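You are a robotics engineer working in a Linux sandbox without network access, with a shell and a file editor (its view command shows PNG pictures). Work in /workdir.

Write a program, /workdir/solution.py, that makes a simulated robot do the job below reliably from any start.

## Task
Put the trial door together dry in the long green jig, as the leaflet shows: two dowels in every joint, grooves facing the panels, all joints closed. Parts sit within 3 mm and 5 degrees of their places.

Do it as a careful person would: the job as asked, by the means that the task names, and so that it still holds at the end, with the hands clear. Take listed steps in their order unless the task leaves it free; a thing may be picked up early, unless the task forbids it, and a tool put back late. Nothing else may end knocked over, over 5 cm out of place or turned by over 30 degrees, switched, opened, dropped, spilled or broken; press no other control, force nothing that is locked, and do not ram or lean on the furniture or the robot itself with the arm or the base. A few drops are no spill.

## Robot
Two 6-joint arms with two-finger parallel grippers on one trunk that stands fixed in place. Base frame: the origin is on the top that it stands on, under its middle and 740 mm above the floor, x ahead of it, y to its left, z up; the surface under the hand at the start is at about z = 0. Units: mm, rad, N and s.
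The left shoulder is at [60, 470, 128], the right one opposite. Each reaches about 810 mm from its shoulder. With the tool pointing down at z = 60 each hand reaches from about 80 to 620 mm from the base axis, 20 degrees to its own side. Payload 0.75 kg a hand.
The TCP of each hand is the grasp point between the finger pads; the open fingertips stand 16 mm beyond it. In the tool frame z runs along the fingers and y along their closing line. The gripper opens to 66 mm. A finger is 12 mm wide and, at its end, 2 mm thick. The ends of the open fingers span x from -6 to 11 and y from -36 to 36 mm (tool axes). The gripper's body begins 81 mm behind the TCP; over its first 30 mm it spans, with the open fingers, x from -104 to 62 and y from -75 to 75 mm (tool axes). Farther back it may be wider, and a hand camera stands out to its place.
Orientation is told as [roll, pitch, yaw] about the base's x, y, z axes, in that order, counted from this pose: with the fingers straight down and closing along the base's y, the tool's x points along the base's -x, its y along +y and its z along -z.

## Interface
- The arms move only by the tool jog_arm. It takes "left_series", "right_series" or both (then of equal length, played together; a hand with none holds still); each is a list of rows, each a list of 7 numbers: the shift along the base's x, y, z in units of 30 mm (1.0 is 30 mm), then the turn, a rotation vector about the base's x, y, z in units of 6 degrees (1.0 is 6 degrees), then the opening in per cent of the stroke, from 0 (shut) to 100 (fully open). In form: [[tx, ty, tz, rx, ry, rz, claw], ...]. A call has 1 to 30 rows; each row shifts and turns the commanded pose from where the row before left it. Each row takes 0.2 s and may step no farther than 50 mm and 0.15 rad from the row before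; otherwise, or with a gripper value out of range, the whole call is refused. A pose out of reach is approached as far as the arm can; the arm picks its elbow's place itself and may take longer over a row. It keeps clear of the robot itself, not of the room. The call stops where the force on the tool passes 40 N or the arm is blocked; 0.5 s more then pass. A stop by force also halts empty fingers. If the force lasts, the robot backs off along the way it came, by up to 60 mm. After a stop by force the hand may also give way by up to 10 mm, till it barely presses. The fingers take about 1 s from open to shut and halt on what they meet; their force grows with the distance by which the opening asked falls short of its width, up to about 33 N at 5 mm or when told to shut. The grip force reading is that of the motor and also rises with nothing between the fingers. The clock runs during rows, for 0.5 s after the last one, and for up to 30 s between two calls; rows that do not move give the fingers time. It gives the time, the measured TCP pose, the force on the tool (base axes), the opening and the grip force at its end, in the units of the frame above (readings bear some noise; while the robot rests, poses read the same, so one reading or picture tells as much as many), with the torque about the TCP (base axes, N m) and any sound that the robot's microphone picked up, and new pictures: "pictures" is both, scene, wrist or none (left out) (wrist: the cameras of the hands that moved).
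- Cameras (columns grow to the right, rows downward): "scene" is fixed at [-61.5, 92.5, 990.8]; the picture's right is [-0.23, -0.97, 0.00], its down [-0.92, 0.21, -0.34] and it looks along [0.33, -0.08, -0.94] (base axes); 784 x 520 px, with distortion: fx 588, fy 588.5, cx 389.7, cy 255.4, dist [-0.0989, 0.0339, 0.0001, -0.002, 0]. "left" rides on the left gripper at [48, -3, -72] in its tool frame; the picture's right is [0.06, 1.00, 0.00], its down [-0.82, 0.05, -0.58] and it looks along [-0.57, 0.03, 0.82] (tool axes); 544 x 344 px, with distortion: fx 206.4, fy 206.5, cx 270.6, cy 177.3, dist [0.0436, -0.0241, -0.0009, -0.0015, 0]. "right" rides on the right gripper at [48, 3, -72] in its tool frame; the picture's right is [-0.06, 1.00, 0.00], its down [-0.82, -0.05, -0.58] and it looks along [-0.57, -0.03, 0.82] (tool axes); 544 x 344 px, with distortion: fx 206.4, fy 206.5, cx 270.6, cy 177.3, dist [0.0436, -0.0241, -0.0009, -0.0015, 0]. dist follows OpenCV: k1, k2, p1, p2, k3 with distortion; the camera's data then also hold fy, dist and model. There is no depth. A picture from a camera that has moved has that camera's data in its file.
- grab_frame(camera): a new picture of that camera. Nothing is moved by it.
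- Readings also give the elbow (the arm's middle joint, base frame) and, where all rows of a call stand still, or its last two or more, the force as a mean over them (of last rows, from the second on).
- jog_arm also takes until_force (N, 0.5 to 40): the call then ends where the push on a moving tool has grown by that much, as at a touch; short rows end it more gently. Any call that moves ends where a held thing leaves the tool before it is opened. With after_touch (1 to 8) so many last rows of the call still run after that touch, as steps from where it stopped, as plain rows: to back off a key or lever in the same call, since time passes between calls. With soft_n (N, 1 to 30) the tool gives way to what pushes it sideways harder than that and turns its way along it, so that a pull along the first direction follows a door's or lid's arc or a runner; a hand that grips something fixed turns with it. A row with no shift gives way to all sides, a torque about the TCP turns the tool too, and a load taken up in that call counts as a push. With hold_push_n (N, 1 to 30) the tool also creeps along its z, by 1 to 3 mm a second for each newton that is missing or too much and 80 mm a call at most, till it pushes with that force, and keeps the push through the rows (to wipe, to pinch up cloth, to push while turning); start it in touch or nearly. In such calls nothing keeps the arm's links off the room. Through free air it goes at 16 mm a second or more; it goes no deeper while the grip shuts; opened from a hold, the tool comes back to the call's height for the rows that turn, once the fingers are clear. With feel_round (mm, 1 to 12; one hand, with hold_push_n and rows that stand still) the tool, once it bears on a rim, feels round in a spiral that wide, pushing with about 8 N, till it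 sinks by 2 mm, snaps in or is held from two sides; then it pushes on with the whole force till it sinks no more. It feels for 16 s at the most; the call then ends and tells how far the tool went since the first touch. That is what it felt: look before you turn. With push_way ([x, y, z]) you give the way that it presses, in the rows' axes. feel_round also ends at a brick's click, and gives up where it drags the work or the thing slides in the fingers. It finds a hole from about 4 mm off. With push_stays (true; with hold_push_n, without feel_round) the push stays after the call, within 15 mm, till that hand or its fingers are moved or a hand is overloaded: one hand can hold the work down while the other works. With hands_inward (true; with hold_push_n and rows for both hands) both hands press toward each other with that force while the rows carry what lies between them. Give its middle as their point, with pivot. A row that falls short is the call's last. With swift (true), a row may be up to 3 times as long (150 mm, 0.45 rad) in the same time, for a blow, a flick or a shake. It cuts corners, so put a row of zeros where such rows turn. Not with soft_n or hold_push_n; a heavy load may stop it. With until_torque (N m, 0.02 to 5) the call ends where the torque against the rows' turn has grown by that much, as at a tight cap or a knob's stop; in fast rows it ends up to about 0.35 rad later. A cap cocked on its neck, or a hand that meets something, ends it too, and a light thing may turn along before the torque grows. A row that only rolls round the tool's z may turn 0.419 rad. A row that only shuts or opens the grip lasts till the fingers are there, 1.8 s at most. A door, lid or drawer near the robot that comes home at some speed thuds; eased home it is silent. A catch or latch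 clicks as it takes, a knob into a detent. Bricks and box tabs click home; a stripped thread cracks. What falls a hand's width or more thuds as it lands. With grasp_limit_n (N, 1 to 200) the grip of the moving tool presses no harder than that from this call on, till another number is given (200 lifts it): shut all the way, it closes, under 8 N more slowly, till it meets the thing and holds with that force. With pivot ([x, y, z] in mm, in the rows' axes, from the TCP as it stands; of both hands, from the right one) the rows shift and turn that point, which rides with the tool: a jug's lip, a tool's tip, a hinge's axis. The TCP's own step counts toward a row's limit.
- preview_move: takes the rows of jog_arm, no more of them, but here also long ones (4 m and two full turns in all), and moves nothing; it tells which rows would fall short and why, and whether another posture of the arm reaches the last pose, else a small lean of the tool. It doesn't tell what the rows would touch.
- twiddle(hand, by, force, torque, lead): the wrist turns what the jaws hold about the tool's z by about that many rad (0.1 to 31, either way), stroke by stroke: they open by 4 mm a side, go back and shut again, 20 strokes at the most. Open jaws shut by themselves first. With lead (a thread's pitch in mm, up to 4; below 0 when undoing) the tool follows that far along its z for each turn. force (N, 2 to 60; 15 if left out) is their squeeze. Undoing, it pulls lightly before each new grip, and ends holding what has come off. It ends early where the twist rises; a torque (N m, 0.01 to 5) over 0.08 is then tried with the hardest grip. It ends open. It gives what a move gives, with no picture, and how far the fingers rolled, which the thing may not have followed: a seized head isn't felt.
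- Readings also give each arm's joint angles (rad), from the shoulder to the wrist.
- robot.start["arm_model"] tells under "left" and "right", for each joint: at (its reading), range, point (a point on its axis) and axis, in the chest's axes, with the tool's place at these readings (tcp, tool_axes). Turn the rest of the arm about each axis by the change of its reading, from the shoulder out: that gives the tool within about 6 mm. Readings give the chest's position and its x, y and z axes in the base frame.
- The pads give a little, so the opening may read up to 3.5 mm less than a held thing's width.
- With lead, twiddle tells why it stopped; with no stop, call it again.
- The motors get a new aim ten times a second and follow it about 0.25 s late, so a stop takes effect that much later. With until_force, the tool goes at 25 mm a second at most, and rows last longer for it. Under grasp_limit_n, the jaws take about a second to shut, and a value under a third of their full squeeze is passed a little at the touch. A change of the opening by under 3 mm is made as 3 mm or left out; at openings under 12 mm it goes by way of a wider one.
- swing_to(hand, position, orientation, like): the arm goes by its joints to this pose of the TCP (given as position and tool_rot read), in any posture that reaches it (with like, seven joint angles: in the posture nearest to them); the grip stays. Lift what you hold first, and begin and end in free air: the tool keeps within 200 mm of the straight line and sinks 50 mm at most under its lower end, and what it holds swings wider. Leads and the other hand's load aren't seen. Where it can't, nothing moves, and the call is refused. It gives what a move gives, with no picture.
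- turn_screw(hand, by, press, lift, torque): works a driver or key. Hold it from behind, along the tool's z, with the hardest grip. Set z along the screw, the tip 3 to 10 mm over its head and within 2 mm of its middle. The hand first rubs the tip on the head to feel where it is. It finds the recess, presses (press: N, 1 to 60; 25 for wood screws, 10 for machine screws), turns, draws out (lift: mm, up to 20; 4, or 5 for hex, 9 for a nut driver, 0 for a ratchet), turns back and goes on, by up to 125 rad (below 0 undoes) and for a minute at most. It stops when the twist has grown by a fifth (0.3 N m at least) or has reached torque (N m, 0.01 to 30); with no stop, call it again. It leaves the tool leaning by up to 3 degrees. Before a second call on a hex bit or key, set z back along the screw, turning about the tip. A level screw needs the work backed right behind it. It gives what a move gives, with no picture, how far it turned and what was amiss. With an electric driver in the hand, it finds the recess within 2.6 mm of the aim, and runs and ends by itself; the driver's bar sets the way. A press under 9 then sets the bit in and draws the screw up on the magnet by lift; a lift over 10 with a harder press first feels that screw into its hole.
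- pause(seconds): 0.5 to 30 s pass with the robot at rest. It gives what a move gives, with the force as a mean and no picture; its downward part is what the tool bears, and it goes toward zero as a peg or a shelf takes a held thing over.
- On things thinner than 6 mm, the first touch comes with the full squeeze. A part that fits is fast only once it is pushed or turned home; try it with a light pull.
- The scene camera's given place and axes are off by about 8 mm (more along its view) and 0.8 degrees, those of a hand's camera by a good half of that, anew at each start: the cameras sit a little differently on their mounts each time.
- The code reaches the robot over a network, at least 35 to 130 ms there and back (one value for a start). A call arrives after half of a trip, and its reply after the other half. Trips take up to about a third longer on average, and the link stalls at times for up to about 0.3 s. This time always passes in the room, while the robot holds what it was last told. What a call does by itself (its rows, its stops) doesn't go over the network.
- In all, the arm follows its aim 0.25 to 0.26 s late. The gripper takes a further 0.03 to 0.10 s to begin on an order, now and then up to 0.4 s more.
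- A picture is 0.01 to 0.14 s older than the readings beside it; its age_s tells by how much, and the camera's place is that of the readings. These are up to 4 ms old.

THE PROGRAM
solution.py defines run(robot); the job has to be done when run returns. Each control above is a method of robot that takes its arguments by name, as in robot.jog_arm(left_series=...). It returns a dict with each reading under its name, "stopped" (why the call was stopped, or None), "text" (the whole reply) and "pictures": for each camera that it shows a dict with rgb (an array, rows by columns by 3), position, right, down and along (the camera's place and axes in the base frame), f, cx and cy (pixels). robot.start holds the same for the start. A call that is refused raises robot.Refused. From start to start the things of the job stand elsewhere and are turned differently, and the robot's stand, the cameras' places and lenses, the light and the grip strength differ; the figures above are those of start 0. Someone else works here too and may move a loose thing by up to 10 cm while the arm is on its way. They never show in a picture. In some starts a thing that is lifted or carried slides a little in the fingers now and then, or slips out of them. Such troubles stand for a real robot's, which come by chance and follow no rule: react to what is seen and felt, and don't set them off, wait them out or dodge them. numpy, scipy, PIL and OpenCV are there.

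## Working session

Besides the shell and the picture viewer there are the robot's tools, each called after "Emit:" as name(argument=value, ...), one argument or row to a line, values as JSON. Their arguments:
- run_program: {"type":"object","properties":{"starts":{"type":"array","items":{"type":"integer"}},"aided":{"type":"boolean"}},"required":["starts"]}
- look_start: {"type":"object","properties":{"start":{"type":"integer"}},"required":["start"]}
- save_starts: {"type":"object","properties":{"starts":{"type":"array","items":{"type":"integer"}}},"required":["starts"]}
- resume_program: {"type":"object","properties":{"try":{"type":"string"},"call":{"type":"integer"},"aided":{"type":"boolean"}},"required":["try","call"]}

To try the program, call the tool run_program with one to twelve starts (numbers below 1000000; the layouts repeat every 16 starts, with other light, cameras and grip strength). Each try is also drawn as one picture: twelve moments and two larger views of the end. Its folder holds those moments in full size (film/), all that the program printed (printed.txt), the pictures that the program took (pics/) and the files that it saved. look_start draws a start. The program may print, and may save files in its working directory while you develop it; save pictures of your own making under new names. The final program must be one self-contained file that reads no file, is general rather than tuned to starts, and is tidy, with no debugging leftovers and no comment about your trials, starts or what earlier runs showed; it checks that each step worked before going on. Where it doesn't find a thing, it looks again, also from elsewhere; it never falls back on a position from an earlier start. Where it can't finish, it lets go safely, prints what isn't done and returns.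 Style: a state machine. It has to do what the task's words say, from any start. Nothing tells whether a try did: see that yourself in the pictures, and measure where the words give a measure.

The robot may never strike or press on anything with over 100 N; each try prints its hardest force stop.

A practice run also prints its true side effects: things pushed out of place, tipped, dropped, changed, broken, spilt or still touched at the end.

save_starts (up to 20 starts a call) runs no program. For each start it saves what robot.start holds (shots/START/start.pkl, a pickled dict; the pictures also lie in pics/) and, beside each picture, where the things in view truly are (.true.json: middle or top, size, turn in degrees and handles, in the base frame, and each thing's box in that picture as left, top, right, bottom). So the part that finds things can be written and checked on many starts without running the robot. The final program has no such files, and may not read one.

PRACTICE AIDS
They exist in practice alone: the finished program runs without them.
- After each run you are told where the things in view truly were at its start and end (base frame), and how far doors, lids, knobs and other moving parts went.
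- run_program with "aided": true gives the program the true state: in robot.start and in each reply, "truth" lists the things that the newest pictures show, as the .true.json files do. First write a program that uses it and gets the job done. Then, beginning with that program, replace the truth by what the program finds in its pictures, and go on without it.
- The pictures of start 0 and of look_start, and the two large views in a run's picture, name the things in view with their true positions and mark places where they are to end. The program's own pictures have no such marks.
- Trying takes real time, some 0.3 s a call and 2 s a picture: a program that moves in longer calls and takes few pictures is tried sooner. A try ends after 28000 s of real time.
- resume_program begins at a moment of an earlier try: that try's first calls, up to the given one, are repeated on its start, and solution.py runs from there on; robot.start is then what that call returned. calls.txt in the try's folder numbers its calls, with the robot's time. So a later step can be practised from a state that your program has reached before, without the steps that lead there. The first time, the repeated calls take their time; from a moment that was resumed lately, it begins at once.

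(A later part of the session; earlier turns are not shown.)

```bash
cd /workdir && cat src/a_core.py src/b_shapes.py
```

```text
"""Dry assembly of the trial door: two rails, three uprights, two panels and twelve dowels.

The shapes of the parts are known; their places are found in pictures.  One Kalman filter holds
the poses of all things together with the errors of the arms' joints and of the cameras' mounts,
and every picture refines it by the edges that it shows.  A state machine works down the leaflet.
Units are mm and rad.  Poses are 4 x 4 matrices in the base frame.
"""
from itertools import product, takewhile

import cv2
import numpy as np
from numpy.linalg import inv, norm
from scipy.spatial.distance import cdist
from scipy.spatial.transform import Rotation

# ---------------------------------------------------------------------------------- geometry

X, Y, Z = np.eye(3)
DEG = np.pi / 180


def rot(vector):
    return cv2.Rodrigues(np.asarray(vector, float))[0]


def rotvec(matrix):
    return Rotation.from_matrix(matrix[:3, :3]).as_rotvec()


def pose(position=(0, 0, 0), rotation=np.eye(3)):
    T = np.eye(4)
    T[:3, :3], T[:3, 3] = rotation, position
    return T


def turn(vector, about=(0, 0, 0)):
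    return pose(about - rot(vector) @ about, rot(vector))


def apply(T, points):
    return points @ T[:3, :3].T + T[:3, 3]


def adjoint(T):
    """Takes a small shift and turn from T's own axes into those that T is given in."""
    A = np.kron(np.eye(2), T[:3, :3])
    A[:3, 3:] = np.cross(T[:3, 3], T[:3, :3].T).T
    return A


def difference(goal, now):
    """The shift and the turn, in base axes, that lead from one pose to another."""
    return np.r_[goal[:3, 3] - now[:3, 3], rotvec(goal[:3, :3] @ now[:3, :3].T)]


def span(a, b):
    """How far apart two poses are, a turn being counted by the way that the wrist goes."""
    cosine = ((a[:3, :3] * b[:3, :3]).sum() - 1) / 2
    return max(norm(a[:3, 3] - b[:3, 3]), 220 * np.arccos(np.clip(cosine, -1, 1)))


def shifted(T, d):
    """The pose that has this difference from another."""
    return pose(T[:3, 3] + d[:3], rot(d[3:]) @ T[:3, :3])


def straight(start, goal, step):
    """Poses along the straight way to a goal, at most a step apart."""
    count = int(span(goal, start) / step) + 1
    return [shifted(start, difference(goal, start) * (k + 1) / count) for k in range(count)]


def unit(v):
    return v / (norm(v, axis=-1, keepdims=True) + 1e-12)


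def box_distance(points, half):
    """How far points lie outside a box round the origin; below zero inside it."""
    outside = np.abs(points) - half
    return norm(np.maximum(outside, 0), axis=-1) + np.minimum(outside.max(-1), 0)


def raised(T, height):
    return pose(height * Z) @ T


HALF_TURN = turn(Z * np.pi)

# -------------------------------------------------------------------------------- kinematics

SIDE = {"left": 1, "right": -1}
OTHER = {"left": "right", "right": "left"}
TOOL_DOWN = np.diag([-1.0, 1.0, -1.0])
UPPER_ARM, FOREARM, HAND = np.array([60.0, 0, 300]), 300.0, 199.7


def shoulder(hand):
    return np.array([60.0, 470 * SIDE[hand], 128])


def forward(hand, q):
    """The tool's pose, and for each of the six joints the twist of its axis (as columns)."""
    roll = -SIDE[hand] * Z
    links = (0 * Z, UPPER_ARM, FOREARM * Z, 0 * Z, 0 * Z, HAND * Z)
    point, R, points, axes = shoulder(hand), np.eye(3), [], []
    for axis, angle, link in zip((roll, Y, Y, roll, Y, roll), q, links):
        points.append(point)
        axes.append(R @ axis)
        R = R @ rot(axis * angle)
        point = point + R @ link
    return pose(point, R), np.c_[np.cross(points, axes), axes].T


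def inverse(hand, T):
    """Joint angles for a tool pose, elbow up; the arm is stretched toward what it cannot reach."""
    sign, upper = -SIDE[hand], norm(UPPER_ARM)
    wrist = T[:3, 3] - HAND * T[:3, 2] - shoulder(hand)
    bend = np.arccos(np.clip((wrist @ wrist - upper**2 - FOREARM**2) / (2 * upper * FOREARM), -1, 1))
    waist = np.arctan2(wrist[1], wrist[0])
    lean = np.arctan2(norm(wrist[:2]), wrist[2])
    lean -= np.arctan2(FOREARM * np.sin(bend), upper + FOREARM * np.cos(bend))
    crank = np.arctan2(UPPER_ARM[0], UPPER_ARM[2])
    R = (rot(Z * waist) @ rot(Y * (lean + bend))).T @ T[:3, :3]
    return np.array([sign * waist, lean - crank, bend + crank, sign * np.arctan2(R[1, 2], R[0, 2]),
                     np.arccos(np.clip(R[2, 2], -1, 1)), sign * np.arctan2(R[2, 1], -R[2, 0])])


def elbow(hand, q):
    return shoulder(hand) + rot(-SIDE[hand] * Z * q[0]) @ rot(Y * q[1]) @ UPPER_ARM


def comfortable(hand, q, spare=0.0):
    """Whether a posture has so many degrees of travel to spare, and its elbow keeps off the wall on the left."""
    low, high = np.array([(26, -120, 15, -165), (150, 120, 121, 165)])
    within = (q[2:] / DEG > low + spare) & (q[2:] / DEG < high - spare)
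    return within.all() and elbow(hand, q)[1] < 502


def read_pose(reply, hand):
    tilt = Rotation.from_euler("xyz", reply[hand + "_tool_rot"]).as_matrix()
    return pose(reply[hand + "_position"], tilt @ TOOL_DOWN)


def read_posture(reply, hand):
    """The joint readings, refined by the finer reading of the tool's pose."""
    q = np.delete(reply[hand + "_joint angles"], 2)
    tool, axes = forward(hand, q)
    weight = np.repeat([1 / 150, 2.0], 3)
    J = adjoint(pose(-tool[:3, 3])) @ axes * weight[:, None]
    return q + np.linalg.solve(J.T @ J + np.eye(6), J.T @ (weight * difference(read_pose(reply, hand), tool)))


def pointing(heading, tilt=0.0):
    """The tool's axes when its camera looks toward a heading and the fingers are tilted that way too."""
    return rot(Z * heading * DEG) @ rot(-Y * tilt * DEG) @ TOOL_DOWN


# ------------------------------------------------------------------------------------ shapes
# A shape's origin is the middle of its underside: x is through the door, y along it and z up.

THICK, WIDE, GROOVE_DEEP = 12.0, 42.0, 5.0
RAIL_LONG, RAIL_HIGH, UPRIGHT_LONG = 346.0, 42.0, 180.0
PANEL_THICK, PANEL_WIDE, PANEL_HIGH = 5.0, 118.0, 188.0
DOWEL_THICK, DOWEL_LONG = 6.0, 35.0
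JOINTS, HOLES = (152.0, 0.0, -152.0), (10.0, -10.0)
RAIL_BORE, UPRIGHT_BORE = 15.0, 20.0
JIG_PLATE, JIG_FLOOR, JIG_TOP = 9.0, 12.0, 36.0
HOLDER_FLOOR, HOLDER_TOP = 5.0, 36.0
RACK_TOP, RACK_FLOOR, RACK_PITCH = 20.0, 8.0, 28.0

BENCH, WOOD, GREEN, WHITE, GREY, SAGE, HOLE, BEECH, VAGUE, BACKDROP = range(10)
COLOURS = np.array([(165, 125, 95), (195, 142, 80), (110, 150, 115), (240, 232, 222), (160, 152, 145),
                    (145, 170, 130), (40, 30, 20), (230, 190, 140), (0, 0, 0), (165, 125, 95)], float)


def box(paint, x, y, z):
    """Each extent is a pair of limits, or one number for a half width about zero."""
    return np.array([np.sort(e) if np.ndim(e) else (-e, e) for e in (x, y, z)], float).T, paint


def hole(y, z):
    return y, z - 0.05, z + 0.05, DOWEL_THICK / 2, HOLE


class Shape:
    """Boxes and upright cylinders (y, bottom, top, radius, paint), with points along their edges."""

    def __init__(self, paint, boxes=(), pegs=()):
        self.paint, self.boxes, self.pegs = paint, list(boxes), list(pegs)
        limits = [b for b, _ in boxes] + [box(0, r, (y - r, y + r), (a, b))[0] for y, a, b, r, _ in pegs]
        self.limits = np.array([np.min(limits, (0, 1)), np.max(limits, (0, 1))])
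        self.size = self.limits[1] - self.limits[0]
        self.footprint = np.ptp([b for b, p in boxes if p == paint] or limits, (0, 1))[:2]
        self.corners = np.stack(np.meshgrid(*self.limits.T), -1).reshape(-1, 3)
        points, ways = [], []
        for (low, high), _ in boxes:
            for axis in range(3):
                count = int((high - low)[axis] / 1.5)
                for u, v in ((0, 0), (0, 1), (1, 0), (1, 1)):
                    share = np.c_[(np.arange(count) + 0.5) / max(count, 1), np.full((count, 2), (u, v))]
                    points.append(low + np.roll(share, axis, 1) * (high - low))
                    ways.append(np.tile(np.eye(3)[axis], (count, 1)))
        ring = np.array([rot(Z * a) @ X for a in np.arange(24) * 15 * DEG])
        for y, _, top, radius, colour in pegs:
            if colour == HOLE:
                points.append(ring * radius + (0, y, top))
                ways.append(np.cross(Z, ring))
        self.points = np.vstack(points + [np.zeros((0, 3))])
        self.ways = np.vstack(ways + [np.zeros((0, 3))])

    def distance(self, points):
        return box_distance(points - self.limits.mean(0), self.size / 2)

    def edges(self, eye):
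        """Points on the edges and their directions; a dowel's outline depends on the eye's place."""
        points, ways = [self.points], [self.ways]
        for y, bottom, top, radius, colour in self.pegs:
            if colour == HOLE:
                continue
            toward = (eye - y * Y) * (1, 1, 0)
            half = np.arccos(min(radius / norm(toward), 1))
            heights = np.arange(bottom + 1, top - 0.5, 0.7)[:, None]
            for angle in (half, -half):
                points.append(y * Y + rot(Z * angle) @ unit(toward) * radius * 1.001 + heights * Z)
                ways.append(np.tile(Z, (len(heights), 1)))
            ring = np.array([rot(Z * a) @ unit(toward) for a in np.linspace(-1.2, 1.2, 9)])
            for level, sign in ((top, -1), (top, 1), (bottom, 1)):
                points.append(sign * ring * radius + (0, y, level))
                ways.append(np.cross(Z, ring))
        return np.vstack(points), np.vstack(ways)

    def cast(self, eye, rays):
        """For each ray: how far along it the shape is hit, the paint there and the face's axis."""
        slope = 1 / np.where(np.abs(rays) < 1e-9, 1e-9, rays)
        depth, paint, face = np.full(len(rays), np.inf), np.zeros(len(rays), int), np.zeros(len(rays), int)

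        def slabs(limits, rows):
            a, b = (limits[0] - eye) * slope[rows], (limits[1] - eye) * slope[rows]
            return np.minimum(a, b), np.maximum(a, b)

        def enter(near, far, colour):
            first = near.max(1)
            hit = (first < far.min(1)) & (first > 0) & (first < depth[rows])
            depth[rows[hit]], paint[rows[hit]], face[rows[hit]] = first[hit], colour, near.argmax(1)[hit]

        near, far = slabs(self.limits, slice(None))
        rows = np.flatnonzero(np.maximum(near.max(1), 0) < far.min(1))
        if len(rows):
            for limits, colour in self.boxes:
                enter(*slabs(limits, rows), colour)
            for y, bottom, top, radius, colour in self.pegs:
                near, far = slabs(np.array([bottom * Z, top * Z]), rows)
                flat, off = rays[rows, :2], eye[:2] - (0, y)
                a, b = (flat**2).sum(1) + 1e-12, flat @ off
                root = np.sqrt(np.maximum(b * b - a * (off @ off - radius**2), 0))
                near[:, :2], far[:, :2] = ((-b - root) / a)[:, None], ((-b + root) / a)[:, None]
                enter(near, far, colour)
        return depth, paint, face


def rail_shape(groove_up):
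    half, floor = RAIL_LONG / 2, RAIL_HIGH - GROOVE_DEEP
    cheeks = [box(WHITE, (3 * s, 6 * s), half, (0, RAIL_HIGH)) for s in (1, -1)]
    if not groove_up:
        return Shape(WHITE, cheeks + [box(WHITE, 3, half, (GROOVE_DEEP, RAIL_HIGH))])
    return Shape(WHITE, cheeks + [box(GREY, 3, half, (0, floor))],
                 [hole(y + dy, floor) for y in JOINTS for dy in HOLES])


def upright_shape(grooves):
    """A muntin has two grooves; a stile has one, on its +y side."""
    half = WIDE / 2
    core = (-half + GROOVE_DEEP * (grooves == 2), half - GROOVE_DEEP)
    cheeks = [box(WHITE, (3 * s, 6 * s), half, (0, UPRIGHT_LONG)) for s in (1, -1)]
    return Shape(WHITE, cheeks + [box(WHITE, 3, core, (0, UPRIGHT_LONG))],
                 [hole(y, UPRIGHT_LONG) for y in HOLES])


JIG = Shape(GREEN, [box(GREEN, 20.2, 200.2, (JIG_PLATE, JIG_TOP)), box(WOOD, 39.5, 200.2, (0, JIG_PLATE))]
            + [box(VAGUE, x, y, (JIG_TOP, JIG_TOP + 0.1))
               for x, y in ((8.3, 175), (20, (174, 177.5)), (20, (-174, -177.5)))])
RACK = Shape(WOOD, [box(WOOD, 12, 175.5, (0, RACK_TOP))])
FULL_RACK = Shape(WOOD, RACK.boxes, [(RACK_PITCH * (i - 5.5), RACK_TOP, RACK_FLOOR + DOWEL_LONG - 0.7, DOWEL_THICK / 2,
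                                      BEECH) for i in range(12)])
LOWER_RAIL, UPPER_RAIL = rail_shape(True), rail_shape(False)
STILE, MUNTIN = upright_shape(1), upright_shape(2)
ANY_UPRIGHT = Shape(WHITE, [box(WHITE, THICK / 2, WIDE / 2, (0, UPRIGHT_LONG))], STILE.pegs)
PANEL = Shape(SAGE, [box(SAGE, PANEL_THICK / 2, PANEL_WIDE / 2, (0, PANEL_HIGH))])
DOWEL = Shape(BEECH, pegs=[(0, 0.7, DOWEL_LONG - 0.7, DOWEL_THICK / 2, BEECH)])

# The outline of the finger on the +y side as its camera sees it, from the pad's plane, in tool axes.
FINGER = np.array([(15.5, 14.6, -20), (8.2, 0.7, 16), (8.2, 0, 16), (-2, 0, 16), (-13.2, 3.1, -20)])
FINGERTIP = np.array([3.0, 0, 16])


def finger_outline(sign, opening):
    return (FINGER + Y * opening / 2) * (1, sign, 1)


# Rows of balls (centre and radius) that cover a finger and the rest of the hand, in tool axes.
FINGER_BALLS = np.vstack([np.linspace(*row) for row in (
    ((1, 1.5, 13.5, 3), (-12, 13, -45, 11), 10), ((5, 1.5, 13.5, 3), (14, 13, -45, 11), 10),
    ((1, 9, -25, 8), (1, 14, -70, 13), 4), ((-12, 14, -65, 13), (14, 14, -65, 13), 2))])
HAND_BALLS = np.vstack([np.linspace(*row) for row in (
    ((-10, -65, -92, 13), (-10, 65, -92, 13), 9), ((10, -65, -92, 13), (10, 65, -92, 13), 9),
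    ((53, 0, -81, 15), (25, 0, -100, 12), 3), ((-30, 0, -125, 34), (-80, 0, -128, 34), 3),
    ((0, 0, -125, 38), (0, 0, -HAND, 38), 4))])


def arm_balls(hand, q, opening):
    """Balls in the base frame that cover an arm."""
    tool, middle = forward(hand, q)[0], elbow(hand, q)
    finger = FINGER_BALLS + (0, opening / 2, 0, 0)
    balls = np.vstack([finger, finger * (1, -1, 1, 1), HAND_BALLS])
    balls[:, :3] = apply(tool, balls[:, :3])
    return np.vstack([balls, np.linspace(balls[-1], (*middle, 42), 9),
                      np.linspace((*middle, 50), (*shoulder(hand), 60), 6)])
```

```bash
cd /workdir && cat src/c_vision.py
```

```text
# ------------------------------------------------------------------------------------ vision

ALL_ROUND = unit(np.mgrid[-1:2, -1:2, -1:2].reshape(3, -1).T)


def tone(rgb):
    """Brightness and two colour contrasts, as logarithms: light and colour cast only shift them."""
    mix = np.float32([[0.2, 1.5, 0], [0.2, -1.5, 1.5], [0.2, 0, -1.5]])
    return np.log(np.asarray(rgb, np.float32) + 12) @ mix


def sample(image, spots):
    """The image's values at a two-dimensional array of pixel places."""
    return cv2.remap(image, spots.astype(np.float32), None, cv2.INTER_LINEAR, borderMode=cv2.BORDER_REPLICATE)


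def rise(change, steps):
    """The part of changes in tone that goes the expected way; where none is expected, any way counts."""
    return np.where(steps.any(-1), (change * steps).sum(-1), norm(change, axis=-1))


class Picture:
    """A camera's picture, with the arms' postures and openings at that time."""

    def __init__(self, camera, data, reply):
        self.rgb, self.hand = np.ascontiguousarray(data["rgb"]), camera if camera in SIDE else None
        self.q = {hand: read_posture(reply, hand) for hand in SIDE}
        self.opening = {hand: reply[hand + "_grip_width"] for hand in SIDE}
        self.focal = np.array([data["f"], data.get("fy", data["f"])])
        self.centre = np.array([data["cx"], data["cy"]])
        self.dist = np.array(data.get("dist", np.zeros(5)), float)
        axes = np.array([data["right"], data["down"], data["along"]]).T
        self.told = pose(data["position"], Rotation.from_matrix(axes).as_matrix())
        self.sharp = cv2.GaussianBlur(self.rgb.astype(np.float32), (0, 0), 0.6)
        self.tones = {blur: tone(cv2.GaussianBlur(self.sharp, (0, 0), blur)) for blur in (1, 2)}
        self.free = None

    def cover(self, image, hulls):
        """Fills in the outlines of convex sets of points that are given in the camera's axes."""
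        for hull in hulls:
            points = hull[hull[:, 2] > 10]
            if len(points):
                cv2.fillConvexPoly(image, cv2.convexHull(np.int32(np.round(self.pixels(points)))), 1)
        return image

    def shows(self, spots):
        u, v = np.moveaxis(np.round(spots).astype(int), -1, 0)
        return self.free[np.clip(v, 0, self.free.shape[0] - 1), np.clip(u, 0, self.free.shape[1] - 1)]

    def pixels(self, points):
        """Where points that are given in the camera's axes appear."""
        x, y = np.moveaxis(points[..., :2] / np.maximum(points[..., 2:], 1e-3), -1, 0)
        k1, k2, p1, p2, k3 = self.dist
        r2 = np.minimum(x * x + y * y, 2.9)
        scale = 1 + r2 * (k1 + r2 * (k2 + r2 * k3)) + 2 * np.clip(p1 * y + p2 * x, -0.05, 0.05)
        return np.stack([x * scale + p2 * r2, y * scale + p1 * r2], -1) * self.focal + self.centre

    def rays(self, spots):
        matrix = np.diag([*self.focal, 1.0])
        matrix[:2, 2] = self.centre
        flat = cv2.undistortPointsIter(spots.reshape(-1, 1, 2), matrix, self.dist, None, None, (3, 25, 1e-3))
        return np.c_[flat[:, 0], np.ones(len(flat))]

    def contrast(self, spots, normals, steps, blur):
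        """How well edges at these places (one row for each guess) show the expected steps in tone."""
        reach = normals * (blur + 0.5)
        change = sample(self.tones[blur], spots + reach) - sample(self.tones[blur], spots - reach)
        return np.where(self.shows(spots), np.tanh(rise(change, steps) / 0.25), 0.15).mean(-1)

    def find_edges(self, spots, normals, steps, reach):
        """For each spot: how far along its normal the expected edge lies, and whether there is one."""
        offsets = np.arange(-np.ceil(reach) - 1.5, np.ceil(reach) + 1.6, 0.5)
        line = spots[:, None] + normals[:, None] * offsets[:, None]
        along = normals[:, None, ::-1] * (1, -1)
        profile = sum(sample(self.sharp, line + along * k) for k in (-0.8, 0, 0.8)) / 3
        tones = tone(profile)
        step = rise(tones[:, 5:-1] - tones[:, 1:-5], steps[:, None])
        slope = norm(profile[:, 3:-1] - profile[:, 1:-3], axis=2)
        before, here, after = slope[:, :-2], slope[:, 1:-1], slope[:, 2:]
        peak = (here >= before) & (here > after) & (here > 5) & (step > 0.04)
        score = peak * np.minimum(step, 0.25) * np.exp(-0.5 * (offsets[3:-3] / reach) ** 2)
        best = np.arange(len(spots)), score.argmax(1)
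        fine = (before - after)[best] / np.minimum((before - 2 * here + after)[best], -1e-6)
        return offsets[3:-3][best[1]] + 0.25 * np.clip(fine, -1, 1), score[best] > 0


class Unknown:
    """Six numbers of the filter's state: a pose, corrected in its own axes, or six joint errors."""

    def __init__(self, value, first):
        self.value, self.rows = value, slice(first, first + 6)

    def corrected(self, change):
        d = change[self.rows]
        return self.value + d if self.value.ndim == 1 else self.value @ pose(d[:3], rot(d[3:]))


class Body:
    """A thing of the job.  Its place is given in the axes of its bearer: a hand, a body or None for the bench."""

    def __init__(self, shape, place, bearer):
        self.shape, self.place, self.bearer = shape, place, bearer
        self.veiled = 0.0  # a holder may hide it up to this height


class World:
    """What is known of the things, of the arms' errors and of the cameras' mounts."""

    OFFSET = np.array([1.2, 1.2, 1.2, 3, 3, 3]) * DEG
    DRIFT = np.array([0.06, 0.06, 0.06, 0.1, 0.1, 0.1]) * DEG
    JITTER = np.array([0.035, 0.035, 0.04, 0.06, 0.06, 0.06]) * DEG

    def __init__(self, scene, mounts, postures):
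        self.unknowns, self.cov, self.bodies = [], np.zeros((0, 0)), []
        self.random = np.random.default_rng(0)
        self.q = dict(postures)
        self.scene = self.unknown(scene, [8, 8, 14] + [DEG] * 3)
        self.mount = {h: self.unknown(mounts[h], [4, 4, 6] + [0.3 * DEG] * 3) for h in SIDE}
        self.errors = {h: [self.unknown(np.zeros(6), spread) for spread in (self.OFFSET, self.DRIFT, self.JITTER)]
                       for h in SIDE}

    def unknown(self, value, spread):
        self.unknowns.append(Unknown(value, len(self.cov)))
        self.cov = np.pad(self.cov, (0, 6))
        self.cov[-6:, -6:] = np.diag(np.square(spread))
        return self.unknowns[-1]

    def add(self, shape, place, spread, bearer=None):
        self.bodies.append(Body(shape, self.unknown(place, spread), bearer))
        return self.bodies[-1]

    def state(self):
        return {u: u.value for u in self.unknowns}, self.cov.copy(), dict(self.q), list(self.bodies)

    def restore(self, state):
        values, cov, q, bodies = state
        self.unknowns, self.cov, self.q, self.bodies = list(values), cov.copy(), dict(q), list(bodies)
        for unknown, value in values.items():
            unknown.value = value

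    def fade(self, unknown, keep, added):
        self.cov[unknown.rows] *= np.reshape(keep, (-1, 1))
        self.cov[:, unknown.rows] *= keep
        self.cov[unknown.rows, unknown.rows] += added

    def moved(self, hand, q):
        """Takes a new posture of an arm; its small errors change with the way it has gone."""
        if np.array_equal(q, self.q[hand]):
            return
        _, drift, jitter = self.errors[hand]
        change = np.abs(q - self.q[hand])
        for error, spread, keep in ((drift, self.DRIFT, np.exp(-norm(change) / 0.5 - change / 0.05)),
                                    (jitter, self.JITTER, np.exp(-change / 0.001))):
            error.value = error.value * keep
            self.fade(error, keep, np.diag(spread**2 * (1 - keep**2)))
        self.q[hand] = q

    def loosen(self, body, spread, about=(0, 0, 0), keep=1.0):
        """Allows that a body has shifted and turned, in its own axes, about a point of it."""
        A = adjoint(pose(about))
        self.fade(body.place, keep, A @ np.diag(np.square(spread)) @ A.T)

    def put(self, body, bearer, place, spread, about=(0, 0, 0)):
        """Hands a body over to a new bearer, in whose axes the place is given."""
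        body.bearer, body.place.value, body.veiled = bearer, place, 0.0
        self.loosen(body, spread, about, keep=0.0)

    def turn_about(self, body):
        """Gives a body the axes of its twin that is turned half round."""
        body.place.value = body.place.value @ HALF_TURN
        self.fade(body.place, np.array([-1.0, -1, 1, -1, -1, 1]), 0.0)

    def joint_error(self, hand):
        return sum(error.value for error in self.errors[hand])

    def tool(self, hand):
        return forward(hand, self.q[hand] + self.joint_error(hand))[0]

    def place(self, body):
        """The pose of a body or of any other bearer in the base frame."""
        if isinstance(body, Body):
            return self.place(body.bearer) @ body.place.value
        return self.tool(body) if body else np.eye(4)

    def chain(self, bearer, unknown):
        """A pose in the base frame, and its twist for a change of each number of the state."""
        T, A = np.eye(4), np.zeros((6, len(self.cov)))
        if isinstance(bearer, Body):
            T, A = self.chain(bearer.bearer, bearer.place)
        elif bearer:
            T, axes = forward(bearer, self.q[bearer] + self.joint_error(bearer))
            for error in self.errors[bearer]:
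                A[:, error.rows] = axes
        T = T @ unknown.value
        A[:, unknown.rows] = adjoint(T)
        return T, A

    def camera(self, picture):
        for hand in SIDE:
            self.moved(hand, picture.q[hand])
        return self.chain(picture.hand, self.mount.get(picture.hand, self.scene))

    def mask(self, picture):
        """Marks the pixels that the robot does not cover."""
        robot, view = np.zeros(picture.rgb.shape[:2], np.uint8), inv(self.camera(picture)[0])
        for hand, opening in picture.opening.items():
            if hand != picture.hand:
                balls = arm_balls(hand, self.q[hand] + self.joint_error(hand), opening)[:, None]
                picture.cover(robot, apply(view, balls[..., :3]) + balls[..., 3:] * ALL_ROUND)
                continue
            for sign in (1, -1):
                line = picture.pixels(apply(inv(self.mount[hand].value), finger_outline(sign, opening)))
                base, low = line[0] - (0, 6), line[-1] + 3 * (line[-1] - line[-2])
                outline = [base + (sign * 600, 0), base, *line, low, low + (sign * 600, 0)]
                cv2.fillPoly(robot, [np.int32(np.round(outline))], 1)
        robot[[0, -1]] = robot[:, [0, -1]] = 1
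        picture.free = cv2.dilate(robot, cv2.getStructuringElement(cv2.MORPH_ELLIPSE, (7, 7))) == 0
        return picture

    def view(self, picture, body):
        """A body's pose in the camera's axes, and its twist in its own axes for each number of the state."""
        (camera, by_camera), (place, by_place) = self.camera(picture), self.chain(body.bearer, body.place)
        return inv(camera) @ place, adjoint(inv(place)) @ (by_place - by_camera)

    def cast(self, eye, rays):
        """Depth, paint and unsigned normal of what the rays hit."""
        depth = np.where(rays[:, 2] < -1e-3, (eye[2] + 5) / np.maximum(-rays[:, 2], 1e-3), 1e6)
        x, y, _ = (eye + rays * depth[:, None]).T
        paint = np.where((x > 0) & (x < 490) & (np.abs(y) < 480), BENCH, BACKDROP)
        normal = np.tile(Z, (len(rays), 1))
        for body in self.bodies:
            T = self.place(body)
            far, colour, face = body.shape.cast(apply(inv(T), eye), rays @ T[:3, :3])
            hit = far < depth
            depth[hit], paint[hit] = far[hit], colour[hit]
            normal[hit] = 0.3 if body.shape is DOWEL else np.abs(T[:3, face[hit]].T)
        return depth, paint, normal

    def outline(self, picture, body):
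        """The points on a body's edges that should show well, with their normals and steps in tone.

        The step is zero where it cannot be foreseen: at a dowel, before the backdrop, between two upright faces.
        """
        camera, view = self.camera(picture)[0], self.view(picture, body)[0]
        points, ways = body.shape.edges(inv(view)[:3, 3])
        seen = apply(view, points)
        spots = picture.pixels(seen)
        along = picture.pixels(apply(view, points + 0.2 * ways)) - spots
        normals = unit(along)[:, ::-1] * (1, -1)
        rows = np.flatnonzero((seen[:, 2] > 20) & (norm(seen[:, :2], axis=1) < 1.5 * seen[:, 2])
                              & picture.shows(spots))
        rows = rows[self.cast(camera[:3, 3], seen[rows] @ camera[:3, :3].T)[0] > 1 - 0.3 / seen[rows, 2]]
        cells = np.c_[np.round(spots[rows] / (1.5 if body.shape is DOWEL else 2.5)), np.round(ways[rows])]
        rows = rows[np.unique(cells, axis=0, return_index=True)[1]]
        if not len(rows):
            return points[rows], normals[rows], np.zeros((0, 3))
        beside = spots[rows] + normals[rows] * np.array([-2.2, -0.3, 0.3, 2.2])[:, None, None]
        _, paint, facing = self.cast(camera[:3, 3], picture.rays(beside) @ camera[:3, :3].T)
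        looks = np.c_[tone(COLOURS[paint] * (0.55 + 0.45 * facing[:, 2:])), 0.15 * facing[:, :2]]
        paint, changes = paint.reshape(4, -1), np.diff(looks.reshape(4, -1, 5), axis=0)
        before, size, after = norm(changes, axis=2)
        good = (size > 0.12) & (np.maximum(before, after) < 0.6 * size) & (paint != VAGUE).all(0)
        good &= apply(camera, seen[rows])[:, 2] > body.veiled + 3
        steps = changes[1, :, :3]
        foreseen = (norm(steps, axis=1) > 0.12) & ~np.isin(paint[1:3], (BACKDROP, BEECH)).any(0)
        foreseen &= (paint[1:3] != SAGE).all(0) | (paint[1:3] == BENCH).any(0)
        return points[rows[good]], normals[rows[good]], (unit(steps) * foreseen[:, None])[good]

    @staticmethod
    def flow(picture, view, points):
        """Where a body's points appear, and how that changes with a twist of the body."""
        spots = picture.pixels(apply(view, points))
        moved = np.stack([points + 0.01 * e for e in np.eye(3)] + [points + np.cross(1e-4 * e, points)
                                                                   for e in np.eye(3)])
        change = (picture.pixels(apply(view, moved)) - spots) / np.repeat([0.01, 1e-4], 3)[:, None, None]
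        return spots, np.moveaxis(change, 0, -1)

    def search(self, picture, spots, flow, normals, steps, cov):
        """The twist, among those that the filter allows, that lays the outline best on the picture."""
        rows = self.random.permutation(len(spots))[:400]
        spots, flow, normals, steps = spots[rows], flow[rows], normals[rows], steps[rows]
        root = np.linalg.cholesky(cov + 1e-14 * np.eye(6))
        flow = np.float32(flow @ root).reshape(-1, 6).T
        guesses = self.random.normal(size=(2500, 6)) * self.random.uniform(0.2, 1.5, (2500, 1))
        for blur in (2, 2, 2, 1, 1, 1):
            moved = np.float32(spots) + (np.float32(guesses) @ flow).reshape(len(guesses), -1, 2)
            score = picture.contrast(moved, np.float32(normals), steps, blur) - 0.004 * (guesses**2).sum(1)
            best = guesses[np.argsort(-score)[:20]]
            scatter = self.random.normal(size=(300, 20)) @ (best - best.mean(0)) / 8
            guesses = np.vstack([best, best[self.random.integers(0, 6, 300)] + scatter])
        return root @ best[0]

    def observe(self, picture, body, need=0.5):
        """Fits a body to a picture.  Tells the share of its outline that was found, and the outline's size.

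        The filter takes the fit only if that share is as large as needed.
        """
        view, A = self.view(picture, body)
        start = [Unknown(u.value, u.rows.start) for u in self.unknowns]
        gain, shift = self.cov @ A.T, np.zeros(6)
        cov = A @ gain
        points, normals, steps = self.outline(picture, body)
        if len(points) < 8:
            return 0.0, 0
        slack = adjoint(pose(points.mean(0))) * np.repeat([0.1, 0.001], 3)
        cov += slack @ slack.T
        spots, flow = self.flow(picture, view, points)
        doubt = np.sqrt(np.percentile(np.einsum("nik,kl,nil->n", flow, cov, flow), 80))

        def settle(twist):
            change = gain @ np.linalg.solve(cov, twist)
            for unknown, was in zip(self.unknowns, start):
                unknown.value = was.corrected(change)

        if doubt > 1.3:
            shift = self.search(picture, spots, flow, normals, steps, cov)
        for reach in (3, 2, 1.5):
            if doubt > 1.3 and reach != 2:
                settle(shift)
                points, normals, steps = self.outline(picture, body)
                if len(points) < 8:
                    settle(0 * shift)
                    return 0.0, 0
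            spots, flow = self.flow(picture, view @ pose(shift[:3], rot(shift[3:])), points)
            offset, found = picture.find_edges(spots, normals, steps, reach)
            J = np.einsum("ni,nik->nk", normals, flow)
            target = offset + J @ shift
            for _ in range(6):
                weight = found / (1 + ((target - J @ shift) / (0.3 * reach)) ** 2) / 0.8**2
                information = J.T @ (J * weight[:, None])
                shift = np.linalg.solve(information + inv(cov), J.T @ (weight * target))
        share = np.mean(found & (np.abs(target - J @ shift) < 0.8))
        settle(shift * (share >= need))
        if share >= need:
            self.cov -= gain @ np.linalg.solve(np.eye(6) + information @ cov, information) @ gain.T
            self.cov = (self.cov + self.cov.T) / 2
        return share, len(points)

    def see_fingers(self, picture):
        """Finds how a camera sits on its hand from the outline of the open fingers."""
        mount, share = self.mount[picture.hand], np.linspace(0.15, 0.85, 12)[:, None]
        points, ways, signs = [], [], []
        for sign in (1, -1):
            back, ridge, front, rear, low = finger_outline(sign, picture.opening[picture.hand])
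            for a, b in (((back + ridge) / 2, ridge), (front, rear), (rear, (rear + low) / 2)):
                points.append(a + share * (b - a))
                ways.append(np.tile(sign * unit(b - a), (len(share), 1)))
        points, ways = np.vstack(points), np.vstack(ways)
        view, A = inv(mount.value), -adjoint(mount.value)
        gain = self.cov[:, mount.rows] @ A.T
        cov = A @ gain[mount.rows] + np.diag(np.repeat([0.1, 0.002], 3) ** 2)
        spots, flow = self.flow(picture, view, points)
        normals = unit(picture.pixels(apply(view, points + ways)) - spots)[:, ::-1] * (-1, 1)
        steps = np.tile(np.float32([1, 0, 0]), (len(points), 1))
        picture.free = np.ones(picture.rgb.shape[:2], bool)
        shift = self.search(picture, spots, flow, normals, steps, cov)
        for reach in (3, 2, 1.5):
            spots, flow = self.flow(picture, view @ pose(shift[:3], rot(shift[3:])), points)
            offset, found = picture.find_edges(spots, normals, steps, reach)
            J = np.einsum("ni,nik->nk", normals, flow)
            target = offset + J @ shift
            for _ in range(6):
                weight = found / (1 + ((target - J @ shift) / (0.3 * reach)) ** 2) / 0.8**2
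                information = J.T @ (J * weight[:, None])
                shift = np.linalg.solve(information + inv(cov), J.T @ (weight * target))
        share = np.mean(found & (np.abs(target - J @ shift) < 0.8))
        if share >= 0.6:
            change = gain @ np.linalg.solve(cov, shift)
            for unknown in self.unknowns:
                unknown.value = unknown.corrected(change)
            self.cov -= gain @ np.linalg.solve(np.eye(6) + information @ cov, information) @ gain.T
        return share
```

```bash
cd /workdir && cat src/d_find.py src/e_motion.py
```

```text
# ---------------------------------------------------------------------------- finding things

CELL = 3.0
BENCH_GRID = np.stack(np.meshgrid(np.arange(30, 660, CELL), np.arange(-500, 500, CELL), 0, indexing="ij"), -1)[:, :, 0]
UNSURE = (4, 4, 3, 0.01, 0.015, 0.04)


def paint_map(world, picture, paint):
    """How much each pixel has the colour of a paint, judged against the colour of the bench."""
    spots = picture.pixels(apply(inv(world.camera(picture)[0]), BENCH_GRID[:150:5, ::5]))
    shown = picture.shows(spots)
    if shown.sum() < 20:
        return None
    colour = (picture.tones[1] - np.median(sample(picture.tones[1], spots)[shown], 0))[..., 1:]
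    wanted = (tone(COLOURS[paint]) - tone(COLOURS[BENCH]))[1:]
    strength = np.clip(colour @ wanted / (wanted @ wanted) * 2.5 - 0.4, 0, 1)
    return np.float32(strength * np.clip((unit(colour) @ unit(wanted) - 0.86) / 0.08, 0, 1))


def footprints(world, pictures, shape, heights, count):
    """The likeliest places on the bench for a block of a shape's paint and footprint that fills these heights."""
    size, (total, views) = shape.footprint, np.zeros((2,) + BENCH_GRID.shape[:2], np.float32)
    for picture in pictures:
        view, painted = inv(world.camera(picture)[0]), paint_map(world, picture, shape.paint)
        if painted is None:
            continue
        known = picture.cover(0 * painted, [apply(view @ world.place(b), b.shape.corners) for b in world.bodies])
        for height in heights:
            spots = picture.pixels(apply(view, BENCH_GRID + height * Z))
            shown = picture.shows(spots) * (1 - sample(known, spots))
            total += shown * np.log(0.1 + sample(painted, spots))
            views += shown
    filled = np.exp((total + 0.3 * np.log(0.3)) / (views + 0.3))
    reach = int((norm(size) / 2 + 18) / CELL)
    around = np.moveaxis(np.mgrid[-reach:reach + 1, -reach:reach + 1], 0, -1) * CELL
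    best, angles = np.zeros((2,) + filled.shape)
    for angle in np.arange(0, np.pi, 2 * CELL / max(size)):
        outside = (np.abs(around @ rot(Z * angle)[:2, :2]) - np.divide(size, 2)).max(-1)
        inner, ring = np.clip(0.5 - outside / CELL, 0, 1), (outside > 3) & (outside < 15)
        score = cv2.filter2D(filled, -1, np.float32(inner / inner.sum() - 1.2 * ring / ring.sum()))
        angles[score > best] = angle
        best = np.maximum(best, score)
    places = []
    while len(places) < count and best.max() > 0.02:
        cell = np.unravel_index(best.argmax(), best.shape)
        places.append(pose(BENCH_GRID[cell], rot(Z * angles[cell])))
        best[(np.abs(apply(inv(places[-1]), BENCH_GRID)[..., :2]) < np.divide(size, 2) + 15).all(-1)] = 0
    return places


def find_standing(world, pictures, shapes, count=1, spread=UNSURE):
    """Adds up to so many things of like shapes to the world, those that the pictures bear out best."""
    _, long, high = shapes[0].size
    foot, veiled = (0, 0) if shapes[0] in (JIG, RACK) else (HOLDER_FLOOR, min(HOLDER_TOP, 0.53 * high))

    def fit(shape, place, doubt):
        body = world.add(shape, place, doubt)
        body.veiled = veiled
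        sizes = [len(world.outline(picture, body)[0]) * world.random.uniform(0.3, 1) for picture in pictures]
        agreement(world, [pictures[k] for k in np.argsort(sizes)[::-1]], body)
        return body

    heights = np.linspace(max(veiled, 0.4 * high), foot + high - 3, 3)
    guesses = footprints(world, pictures, shapes[0], heights, count + 5)
    before, fits, found = world.state(), [], []
    for guess, shape, twist in product(guesses, shapes, (0, 8, -8)):
        body = fit(shape, guess @ pose(foot * Z, rot(Z * twist / long)), spread)
        place = world.place(body)
        if abs(place[2, 3] - foot) < 9 and place[2, 2] > np.cos(4 * DEG):
            fits.append((agreement(world, pictures, body, need=np.inf), shape, place))
        world.restore(before)
    for score, shape, place in sorted(fits, key=lambda fit: -fit[0]):
        vacant = all(b.shape.distance(apply(inv(world.place(b)) @ place, high / 2 * Z)) > 8 for b in world.bodies)
        if vacant: log('   fit', shape.size, fmt(place), int(score * 100))
        if vacant and score > (0.72 if long == RAIL_LONG else 0.5) and len(found) < count:
            found.append(fit(shape, place, np.multiply(spread, 0.25)))
    return found


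def agreement(world, pictures, body, need=0.5, floor=20):
    """The share of a body's outline that the pictures show, marked down if little of it is in view."""
    shares, counts = np.array([world.observe(picture, body, need) for picture in pictures]).T
    return shares @ counts / (counts.sum() + floor)


def track(world, pictures, body, spread, about):
    """Fits a body that has likely moved by a spread about a point of it, but may have moved much farther."""
    before, best = world.state(), (-1.0, 0.0, None)
    for scale, order in ((1, 1), (5, 1), (5, -1), (25, 1), (25, -1)):
        world.loosen(body, np.multiply(spread, scale), about)
        share = agreement(world, pictures[::order], body, floor=1)
        if share - 0.025 * np.log(scale) > best[0]:
            best = share - 0.025 * np.log(scale), share, world.state()
            if scale > 1: log('    wider', scale, round(share, 2))
        world.restore(before)
    world.restore(best[2])
    return best[1]


def shade(world, pictures, body, points, beside):
    """How bright points of a body are against those to either side of them, in the view where they are darkest."""
    ratios = [1.0]
    for picture, slip in product(pictures, (-0.3, 0, 0.3)):
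        camera = world.camera(picture)[0]
        seen = apply(world.view(picture, body)[0], np.array(points) + np.outer(slip + np.array([0, 1, -1]), beside)[:, None])
        spots = picture.pixels(seen)
        clear = world.cast(camera[:3, 3], seen[0] @ camera[:3, :3].T)[0] > 1 - 8 / seen[0, :, 2]
        clear &= picture.shows(spots).all(0) & (norm(spots[1] - spots[2], axis=1) > 4)
        if clear.sum() >= 2:
            light = sample(picture.sharp, spots)[:, clear].mean((1, 2)) + 5
            ratios.append(light[0] / light[1:].min())
    return min(ratios)

# ------------------------------------------------------------------------------------ motion

class Trouble(Exception):
    """A step did not go as it should."""


# What stands fixed round the station, as poses and half sizes: the camera's post, the walls on the left
# and behind the bench, and the two leaflets as far forward as they may lean.
FIXTURES = [(pose((0, 0, 400)), (25, 25, 400)), (pose((300, 700, 400)), (900, 90, 900)),
            (pose((760, 0, 400)), (90, 1200, 900))]
FIXTURES += [(pose((465, y, 0), rot(Y * 31 * DEG)) @ pose((50, 0, 150)), (50, 290, 150)) for y in (40, -780)]
ROW_UNITS = np.repeat([30, 6 * DEG], 3)
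LEVERS = np.array([450, 450, 350, 220, 220, 180])  # about how far the hand goes as each joint turns


def joint_line(start, end, step):
    return list(np.linspace(start, end, int(norm((end - start) * LEVERS) / step) + 2)[1:])


class Space:
    """The room that an arm and its load have among the things and beside the other arm."""

    def __init__(self, rig, hand, floor=36.0, ignore=(), other_poses=(), opening=None):
        world, other = rig.world, OTHER[hand]
        self.hand, self.floor, self.opening = hand, floor, opening or max(rig.width(hand), rig.arms[hand].opening)
        boxes = FIXTURES + [(world.place(b) @ pose(b.shape.limits.mean(0)), b.shape.size / 2)
                            for b in world.bodies if b.bearer != hand and b not in ignore]
        self.frames, self.halves = inv([T for T, _ in boxes]), np.array([half for _, half in boxes])
        self.other = np.vstack([arm_balls(other, inverse(other, T), rig.width(other))
                                for T in other_poses or [world.tool(other)]])
        self.load = np.zeros((0, 4))
        for body in world.bodies:
            if body.bearer == hand:
                radius, (low, high) = body.shape.size[0] / 2, body.shape.limits
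                grid = [np.linspace(a + radius, b - radius, 1 + int((b - a) / 18)) for a, b in zip(low, high)]
                centres = apply(body.place.value, np.stack(np.meshgrid(*grid), -1).reshape(-1, 3))
                self.load = np.c_[centres, np.full(len(centres), radius)]

    def gaps(self, T, spare=0.0):
        """The arm's gap to each obstacle at a pose of the tool; the last is far below zero if it is out of reach."""
        q = inverse(self.hand, T)
        balls = np.vstack([arm_balls(self.hand, q, self.opening), np.c_[apply(T, self.load[:, :3]), self.load[:, 3]]])
        centres, radii = balls[:, :3], balls[:, 3]
        local = centres @ self.frames[:, :3, :3].transpose(0, 2, 1) + self.frames[:, None, :3, 3]
        things = box_distance(local, self.halves[:, None])
        arm = (cdist(centres, self.other[:, :3]) - self.other[:, 3]).min(1) - 10
        gaps = (np.vstack([things, arm, centres[:, 2] - self.floor]) - radii).min(1)
        return np.append(gaps, 1000 if comfortable(self.hand, q, spare) else -1000)

    def room(self, T, spare=0.0):
        return self.gaps(T, spare).min()

    def route(self, start, goal, margin=18.0):
        """Waypoints of a short way that keeps a margin, which may shrink toward what is near the way's ends."""
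        random, ends = np.random.default_rng(0), [(T, self.gaps(T)) for T in (start, goal)]

        def free(q):
            T, wanted = forward(self.hand, q)[0], margin
            for end, gaps in ends:
                way = span(T, end)
                wanted = np.minimum(wanted, np.r_[gaps[:-1] - 2 + 0.08 * way, gaps[-1] if way < 50 else margin])
            return np.allclose(inverse(self.hand, T), q) and (self.gaps(T) >= wanted).all()

        def grow(tree, aim):
            branch = min(tree, key=lambda path: norm((path[-1] - aim) * LEVERS))
            steps = list(takewhile(free, joint_line(branch[-1], aim, 12)))
            tree += [branch + steps[:count] for count in (len(steps) // 2, len(steps)) if count]
            return branch + steps

        roots = np.array([inverse(self.hand, T) for T in (start, goal)])
        trees, aim, paths = [[[root]] for root in roots], roots[1], [None, None]
        for attempt in range(1500):
            first = attempt % 2
            paths[first] = grow(trees[first], aim)
            paths[1 - first] = grow(trees[1 - first], paths[first][-1])
            if np.allclose(paths[0][-1], paths[1][-1]):
                break
            share = np.clip(random.uniform(-0.5, 1.5), 0, 1)
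            aim = (1 - share, share) @ roots + random.normal(0, random.choice((25, 60, 150)), 6) / LEVERS
        else:
            raise Trouble("there is no free way")
        way = paths[0] + paths[1][-2::-1]
        for _ in range(80 * bool(attempt)):
            a, b = sorted(random.choice(len(way), 2, replace=False))
            shortcut = joint_line(way[a], way[b], 12)
            if len(shortcut) < b - a and all(map(free, random.permutation(shortcut))):
                way[a + 1:b + 1] = shortcut
        return [forward(self.hand, q)[0] for q in way[:0:-2][::-1]]


class Arm:
    """The commanded state of an arm, and the dead band that friction gives each of its joints."""

    SCATTER = DEG * np.array([0.08, 0.12, 0.14, 0.09, 0.11, 0.1])  # of where each joint stops
    GIVE = DEG / np.array([3000, 4000, 8000, 1200, 1500, 1000])  # of each joint, for a torque of 1 N mm

    def __init__(self, hand, reply):
        self.hand, self.aim, self.opening = hand, read_pose(reply, hand), 66.0
        self.leads = np.array([(-0.1, -0.2, -0.77, -0.13, -0.35, -0.11), (0.12, 0.8, 0.27, 0.18, 0.21, 0.11)]) * DEG

    def lead(self, q, ways):
        """By how much the command has to lead joints that move these ways, or that are to stay put."""
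        reach = norm((apply(forward(self.hand, q)[0], -80 * Z) - shoulder(self.hand))[:2])
        back, forth = self.leads - np.outer((0.0052, 0.00245), np.eye(6)[1]) * reach * DEG
        return (forth + back) / 2 + np.sign(ways) * (forth - back) / 2

    def learn(self, q, travel):
        miss = np.clip(inverse(self.hand, self.aim) - q - self.lead(q, travel), -0.4 * DEG, 0.4 * DEG)
        self.leads += miss * (travel != 0) * (0.12 + np.outer((-0.06, 0.06), np.sign(travel)))

    def commands(self, q, postures, strain):
        """Commanded poses that take the joints through postures, and each joint's last stretch of travel."""
        aims, travel = [self.aim], np.zeros(6)
        for count, posture in enumerate(postures, 1):
            change = posture - q
            moves = np.abs(change) > np.where(change * travel > 0, 0.0, 0.04 * DEG)
            travel = np.where(moves, change + travel * (change * travel > 0), travel)
            q = q + change * moves
            aims += straight(aims[-1], forward(self.hand, q + self.lead(q, travel) + strain * min(count / 3, 1))[0], 31)
        return aims[1:] + aims[-1:], travel

    def rows(self, aims):
        rows = []
        for aim in aims:
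            step = np.round(difference(aim, self.aim) / ROW_UNITS, 3)
            rows.append([*map(float, step), float(np.clip(self.opening / 0.66, 0, 100))])
            self.aim = shifted(self.aim, step * ROW_UNITS)
        return rows


class Rig:
    """The robot, moved in true poses: its errors, as far as the world knows them, are allowed for."""

    def __init__(self, robot):
        self.robot, self.reply = robot, robot.start
        self.arms = {h: Arm(h, self.reply) for h in SIDE}
        told = {name: Picture(name, data, self.reply).told for name, data in self.reply["pictures"].items()}
        self.world = World(told["scene"], {h: inv(read_pose(self.reply, h)) @ told[h] for h in SIDE},
                           {h: read_posture(self.reply, h) for h in SIDE})

    def take(self, reply):
        self.reply = reply
        for hand in SIDE:
            self.world.moved(hand, read_posture(reply, hand))

    def width(self, hand):
        return self.reply[hand + "_grip_width"]

    def force(self, hand):
        return np.array(self.reply.get(hand + "_mean force", self.reply[hand + "_ft_force"]))

    def picture(self, camera):
        data = self.robot.grab_frame(camera=camera)["pictures"][camera]
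        return self.world.mask(Picture(camera, data, self.reply))

    def play(self, aims, **options):
        """Sends commanded poses, one for each row.  Tells whether the call was cut short."""
        count = max(map(len, aims.values()))
        for first in range(0, count, 30):
            series = {h + "_series": self.arms[h].rows((a + a[-1:] * count)[first:min(first + 30, count)])
                      for h, a in aims.items()}
            self.take(self.robot.jog_arm(**series, **options))
            if self.reply["stopped"] or "out of reach" in self.reply["text"]:
                return True
        return False

    def swing(self, hand, command):
        """Gives the joints a command outright, which leaves the commanded pose exactly known."""
        aim = forward(hand, command)[0]
        angles = Rotation.from_matrix(aim[:3, :3] @ TOOL_DOWN).as_euler("xyz")
        self.take(self.robot.swing_to(hand=hand, position=aim[:3, 3].tolist(), orientation=angles.tolist(),
                                      like=np.insert(command, 2, 0).tolist()))
        self.arms[hand].aim = aim

    def relax(self, hand):
        """Lets an arm stay where it is without pushing."""
        q = self.world.q[hand]
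        try:
            self.swing(hand, q + self.arms[hand].lead(q, 0))
        except self.robot.Refused:
            log('  RELAX REFUSED')
            self.arms[hand].aim = read_pose(self.reply, hand)

    def follow(self, paths, strain=0.0):
        """Takes one arm or both through lists of joint readings; a strain of the joints makes it push."""
        plans = {hand: self.arms[hand].commands(self.world.q[hand], path, strain) for hand, path in paths.items()}
        if self.play({hand: aims for hand, (aims, _) in plans.items()}):
            for hand in paths:
                self.relax(hand)
            raise Trouble("a move was cut short")
        return {hand: travel for hand, (_, travel) in plans.items()}

    def free_move(self, paths):
        for hand, travel in self.follow(paths).items():
            log('    lead', hand, np.sign(travel), (inverse(hand, self.arms[hand].aim) - self.world.q[hand] - self.arms[hand].lead(self.world.q[hand], travel)) / DEG)
            self.arms[hand].learn(self.world.q[hand], travel)

    def line(self, hand, waypoints, step=24.0):
        """Joint readings along straight lines through true poses."""
        poses = [self.world.tool(hand)]
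        for goal in waypoints:
            poses += straight(poses[-1], goal, step)
        return np.array([inverse(hand, T) - self.world.joint_error(hand) for T in poses[1:]])

    def go(self, hand, *waypoints, step=24.0):
        self.free_move({hand: self.line(hand, waypoints, step)})

    def travel(self, hand, goal):
        """Goes to a pose by a way that is clear of everything known."""
        self.go(hand, *Space(self, hand).route(self.world.tool(hand), goal))

    def effects(self, hand, point):
        """The shift of a point that rides with the tool, and the turn, that each joint gives."""
        tool, axes = forward(hand, self.world.q[hand] + self.world.joint_error(hand))
        return adjoint(pose(-apply(tool, point))) @ axes

    def nudge(self, hand, goal, point, limits):
        """A fine move by only those joints that are worth their scatter, judged at a point of the tool."""
        wanted = np.r_[difference(goal @ pose(point), self.world.tool(hand) @ pose(point)) / limits, np.zeros(6)]
        effects = np.r_[self.effects(hand, point) / np.reshape(limits, (6, 1)), np.eye(6) / (6 * DEG)]
        choices = []
        for used in list(product((0, 1), repeat=6))[1:]:
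            change = np.linalg.lstsq(effects * used, wanted, rcond=1e-9)[0] * used
            left = np.abs(effects @ change - wanted)
            choices.append((norm(np.maximum(left, 8 * left - 4))**2 + norm(effects * used * Arm.SCATTER)**2, change))
        q, change = self.world.q[hand], min(choices, key=lambda choice: choice[0])[1]
        run_up = -0.4 * DEG * np.sign(change) * (np.abs(change) < 0.2 * DEG)  # a joint sticks at shorter steps
        self.free_move({hand: [q + run_up] * 2 * int(run_up.any()) + joint_line(q, q + change, 8)})

    def sink(self, hand, point, depth):
        """Joint readings that lower a point of the tool by the shoulder alone, so that it cannot stray."""
        q = self.world.q[hand]
        return joint_line(q, q - np.eye(6)[1] * depth / self.effects(hand, point)[2, 1], 3)

    def steer(self, hand, point, shift):
        """Joint readings that shift a point of the tool a little by the shoulder and the wrist, which rub least."""
        joints = np.eye(6)[:, [1, 3, 4, 5]]
        return self.world.q[hand] + joints @ np.linalg.solve(self.effects(hand, point)[[0, 1, 2, 5]] @ joints, [*shift, 0])

    def sweep(self, hand, path, point, sway=(0, 0), force=0.0):
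        """Follows a path in touch and bears down, while the wrist sways a point of the tool along x and y."""
        effects = self.effects(hand, point)
        path = [*path] + [path[-1]] * (28 - len(path) if any(sway) else 5 * bool(force))
        k = np.arange(1, len(path) + 1)[:, None]
        figure = np.sin(k * (1.1, 0.75)) * np.minimum(np.minimum(k, k[::-1] - 1) / 6, 1) * sway
        path += np.pad(figure @ inv(effects[[0, 1, 5], 3:]).T[:2], ((0, 0), (3, 0)))
        self.follow({hand: path}, -effects[2] * Arm.GIVE * force)

    def jaws(self, hand, opening):
        self.arms[hand].opening = opening
        self.play({hand: [self.arms[hand].aim] * 3})
```

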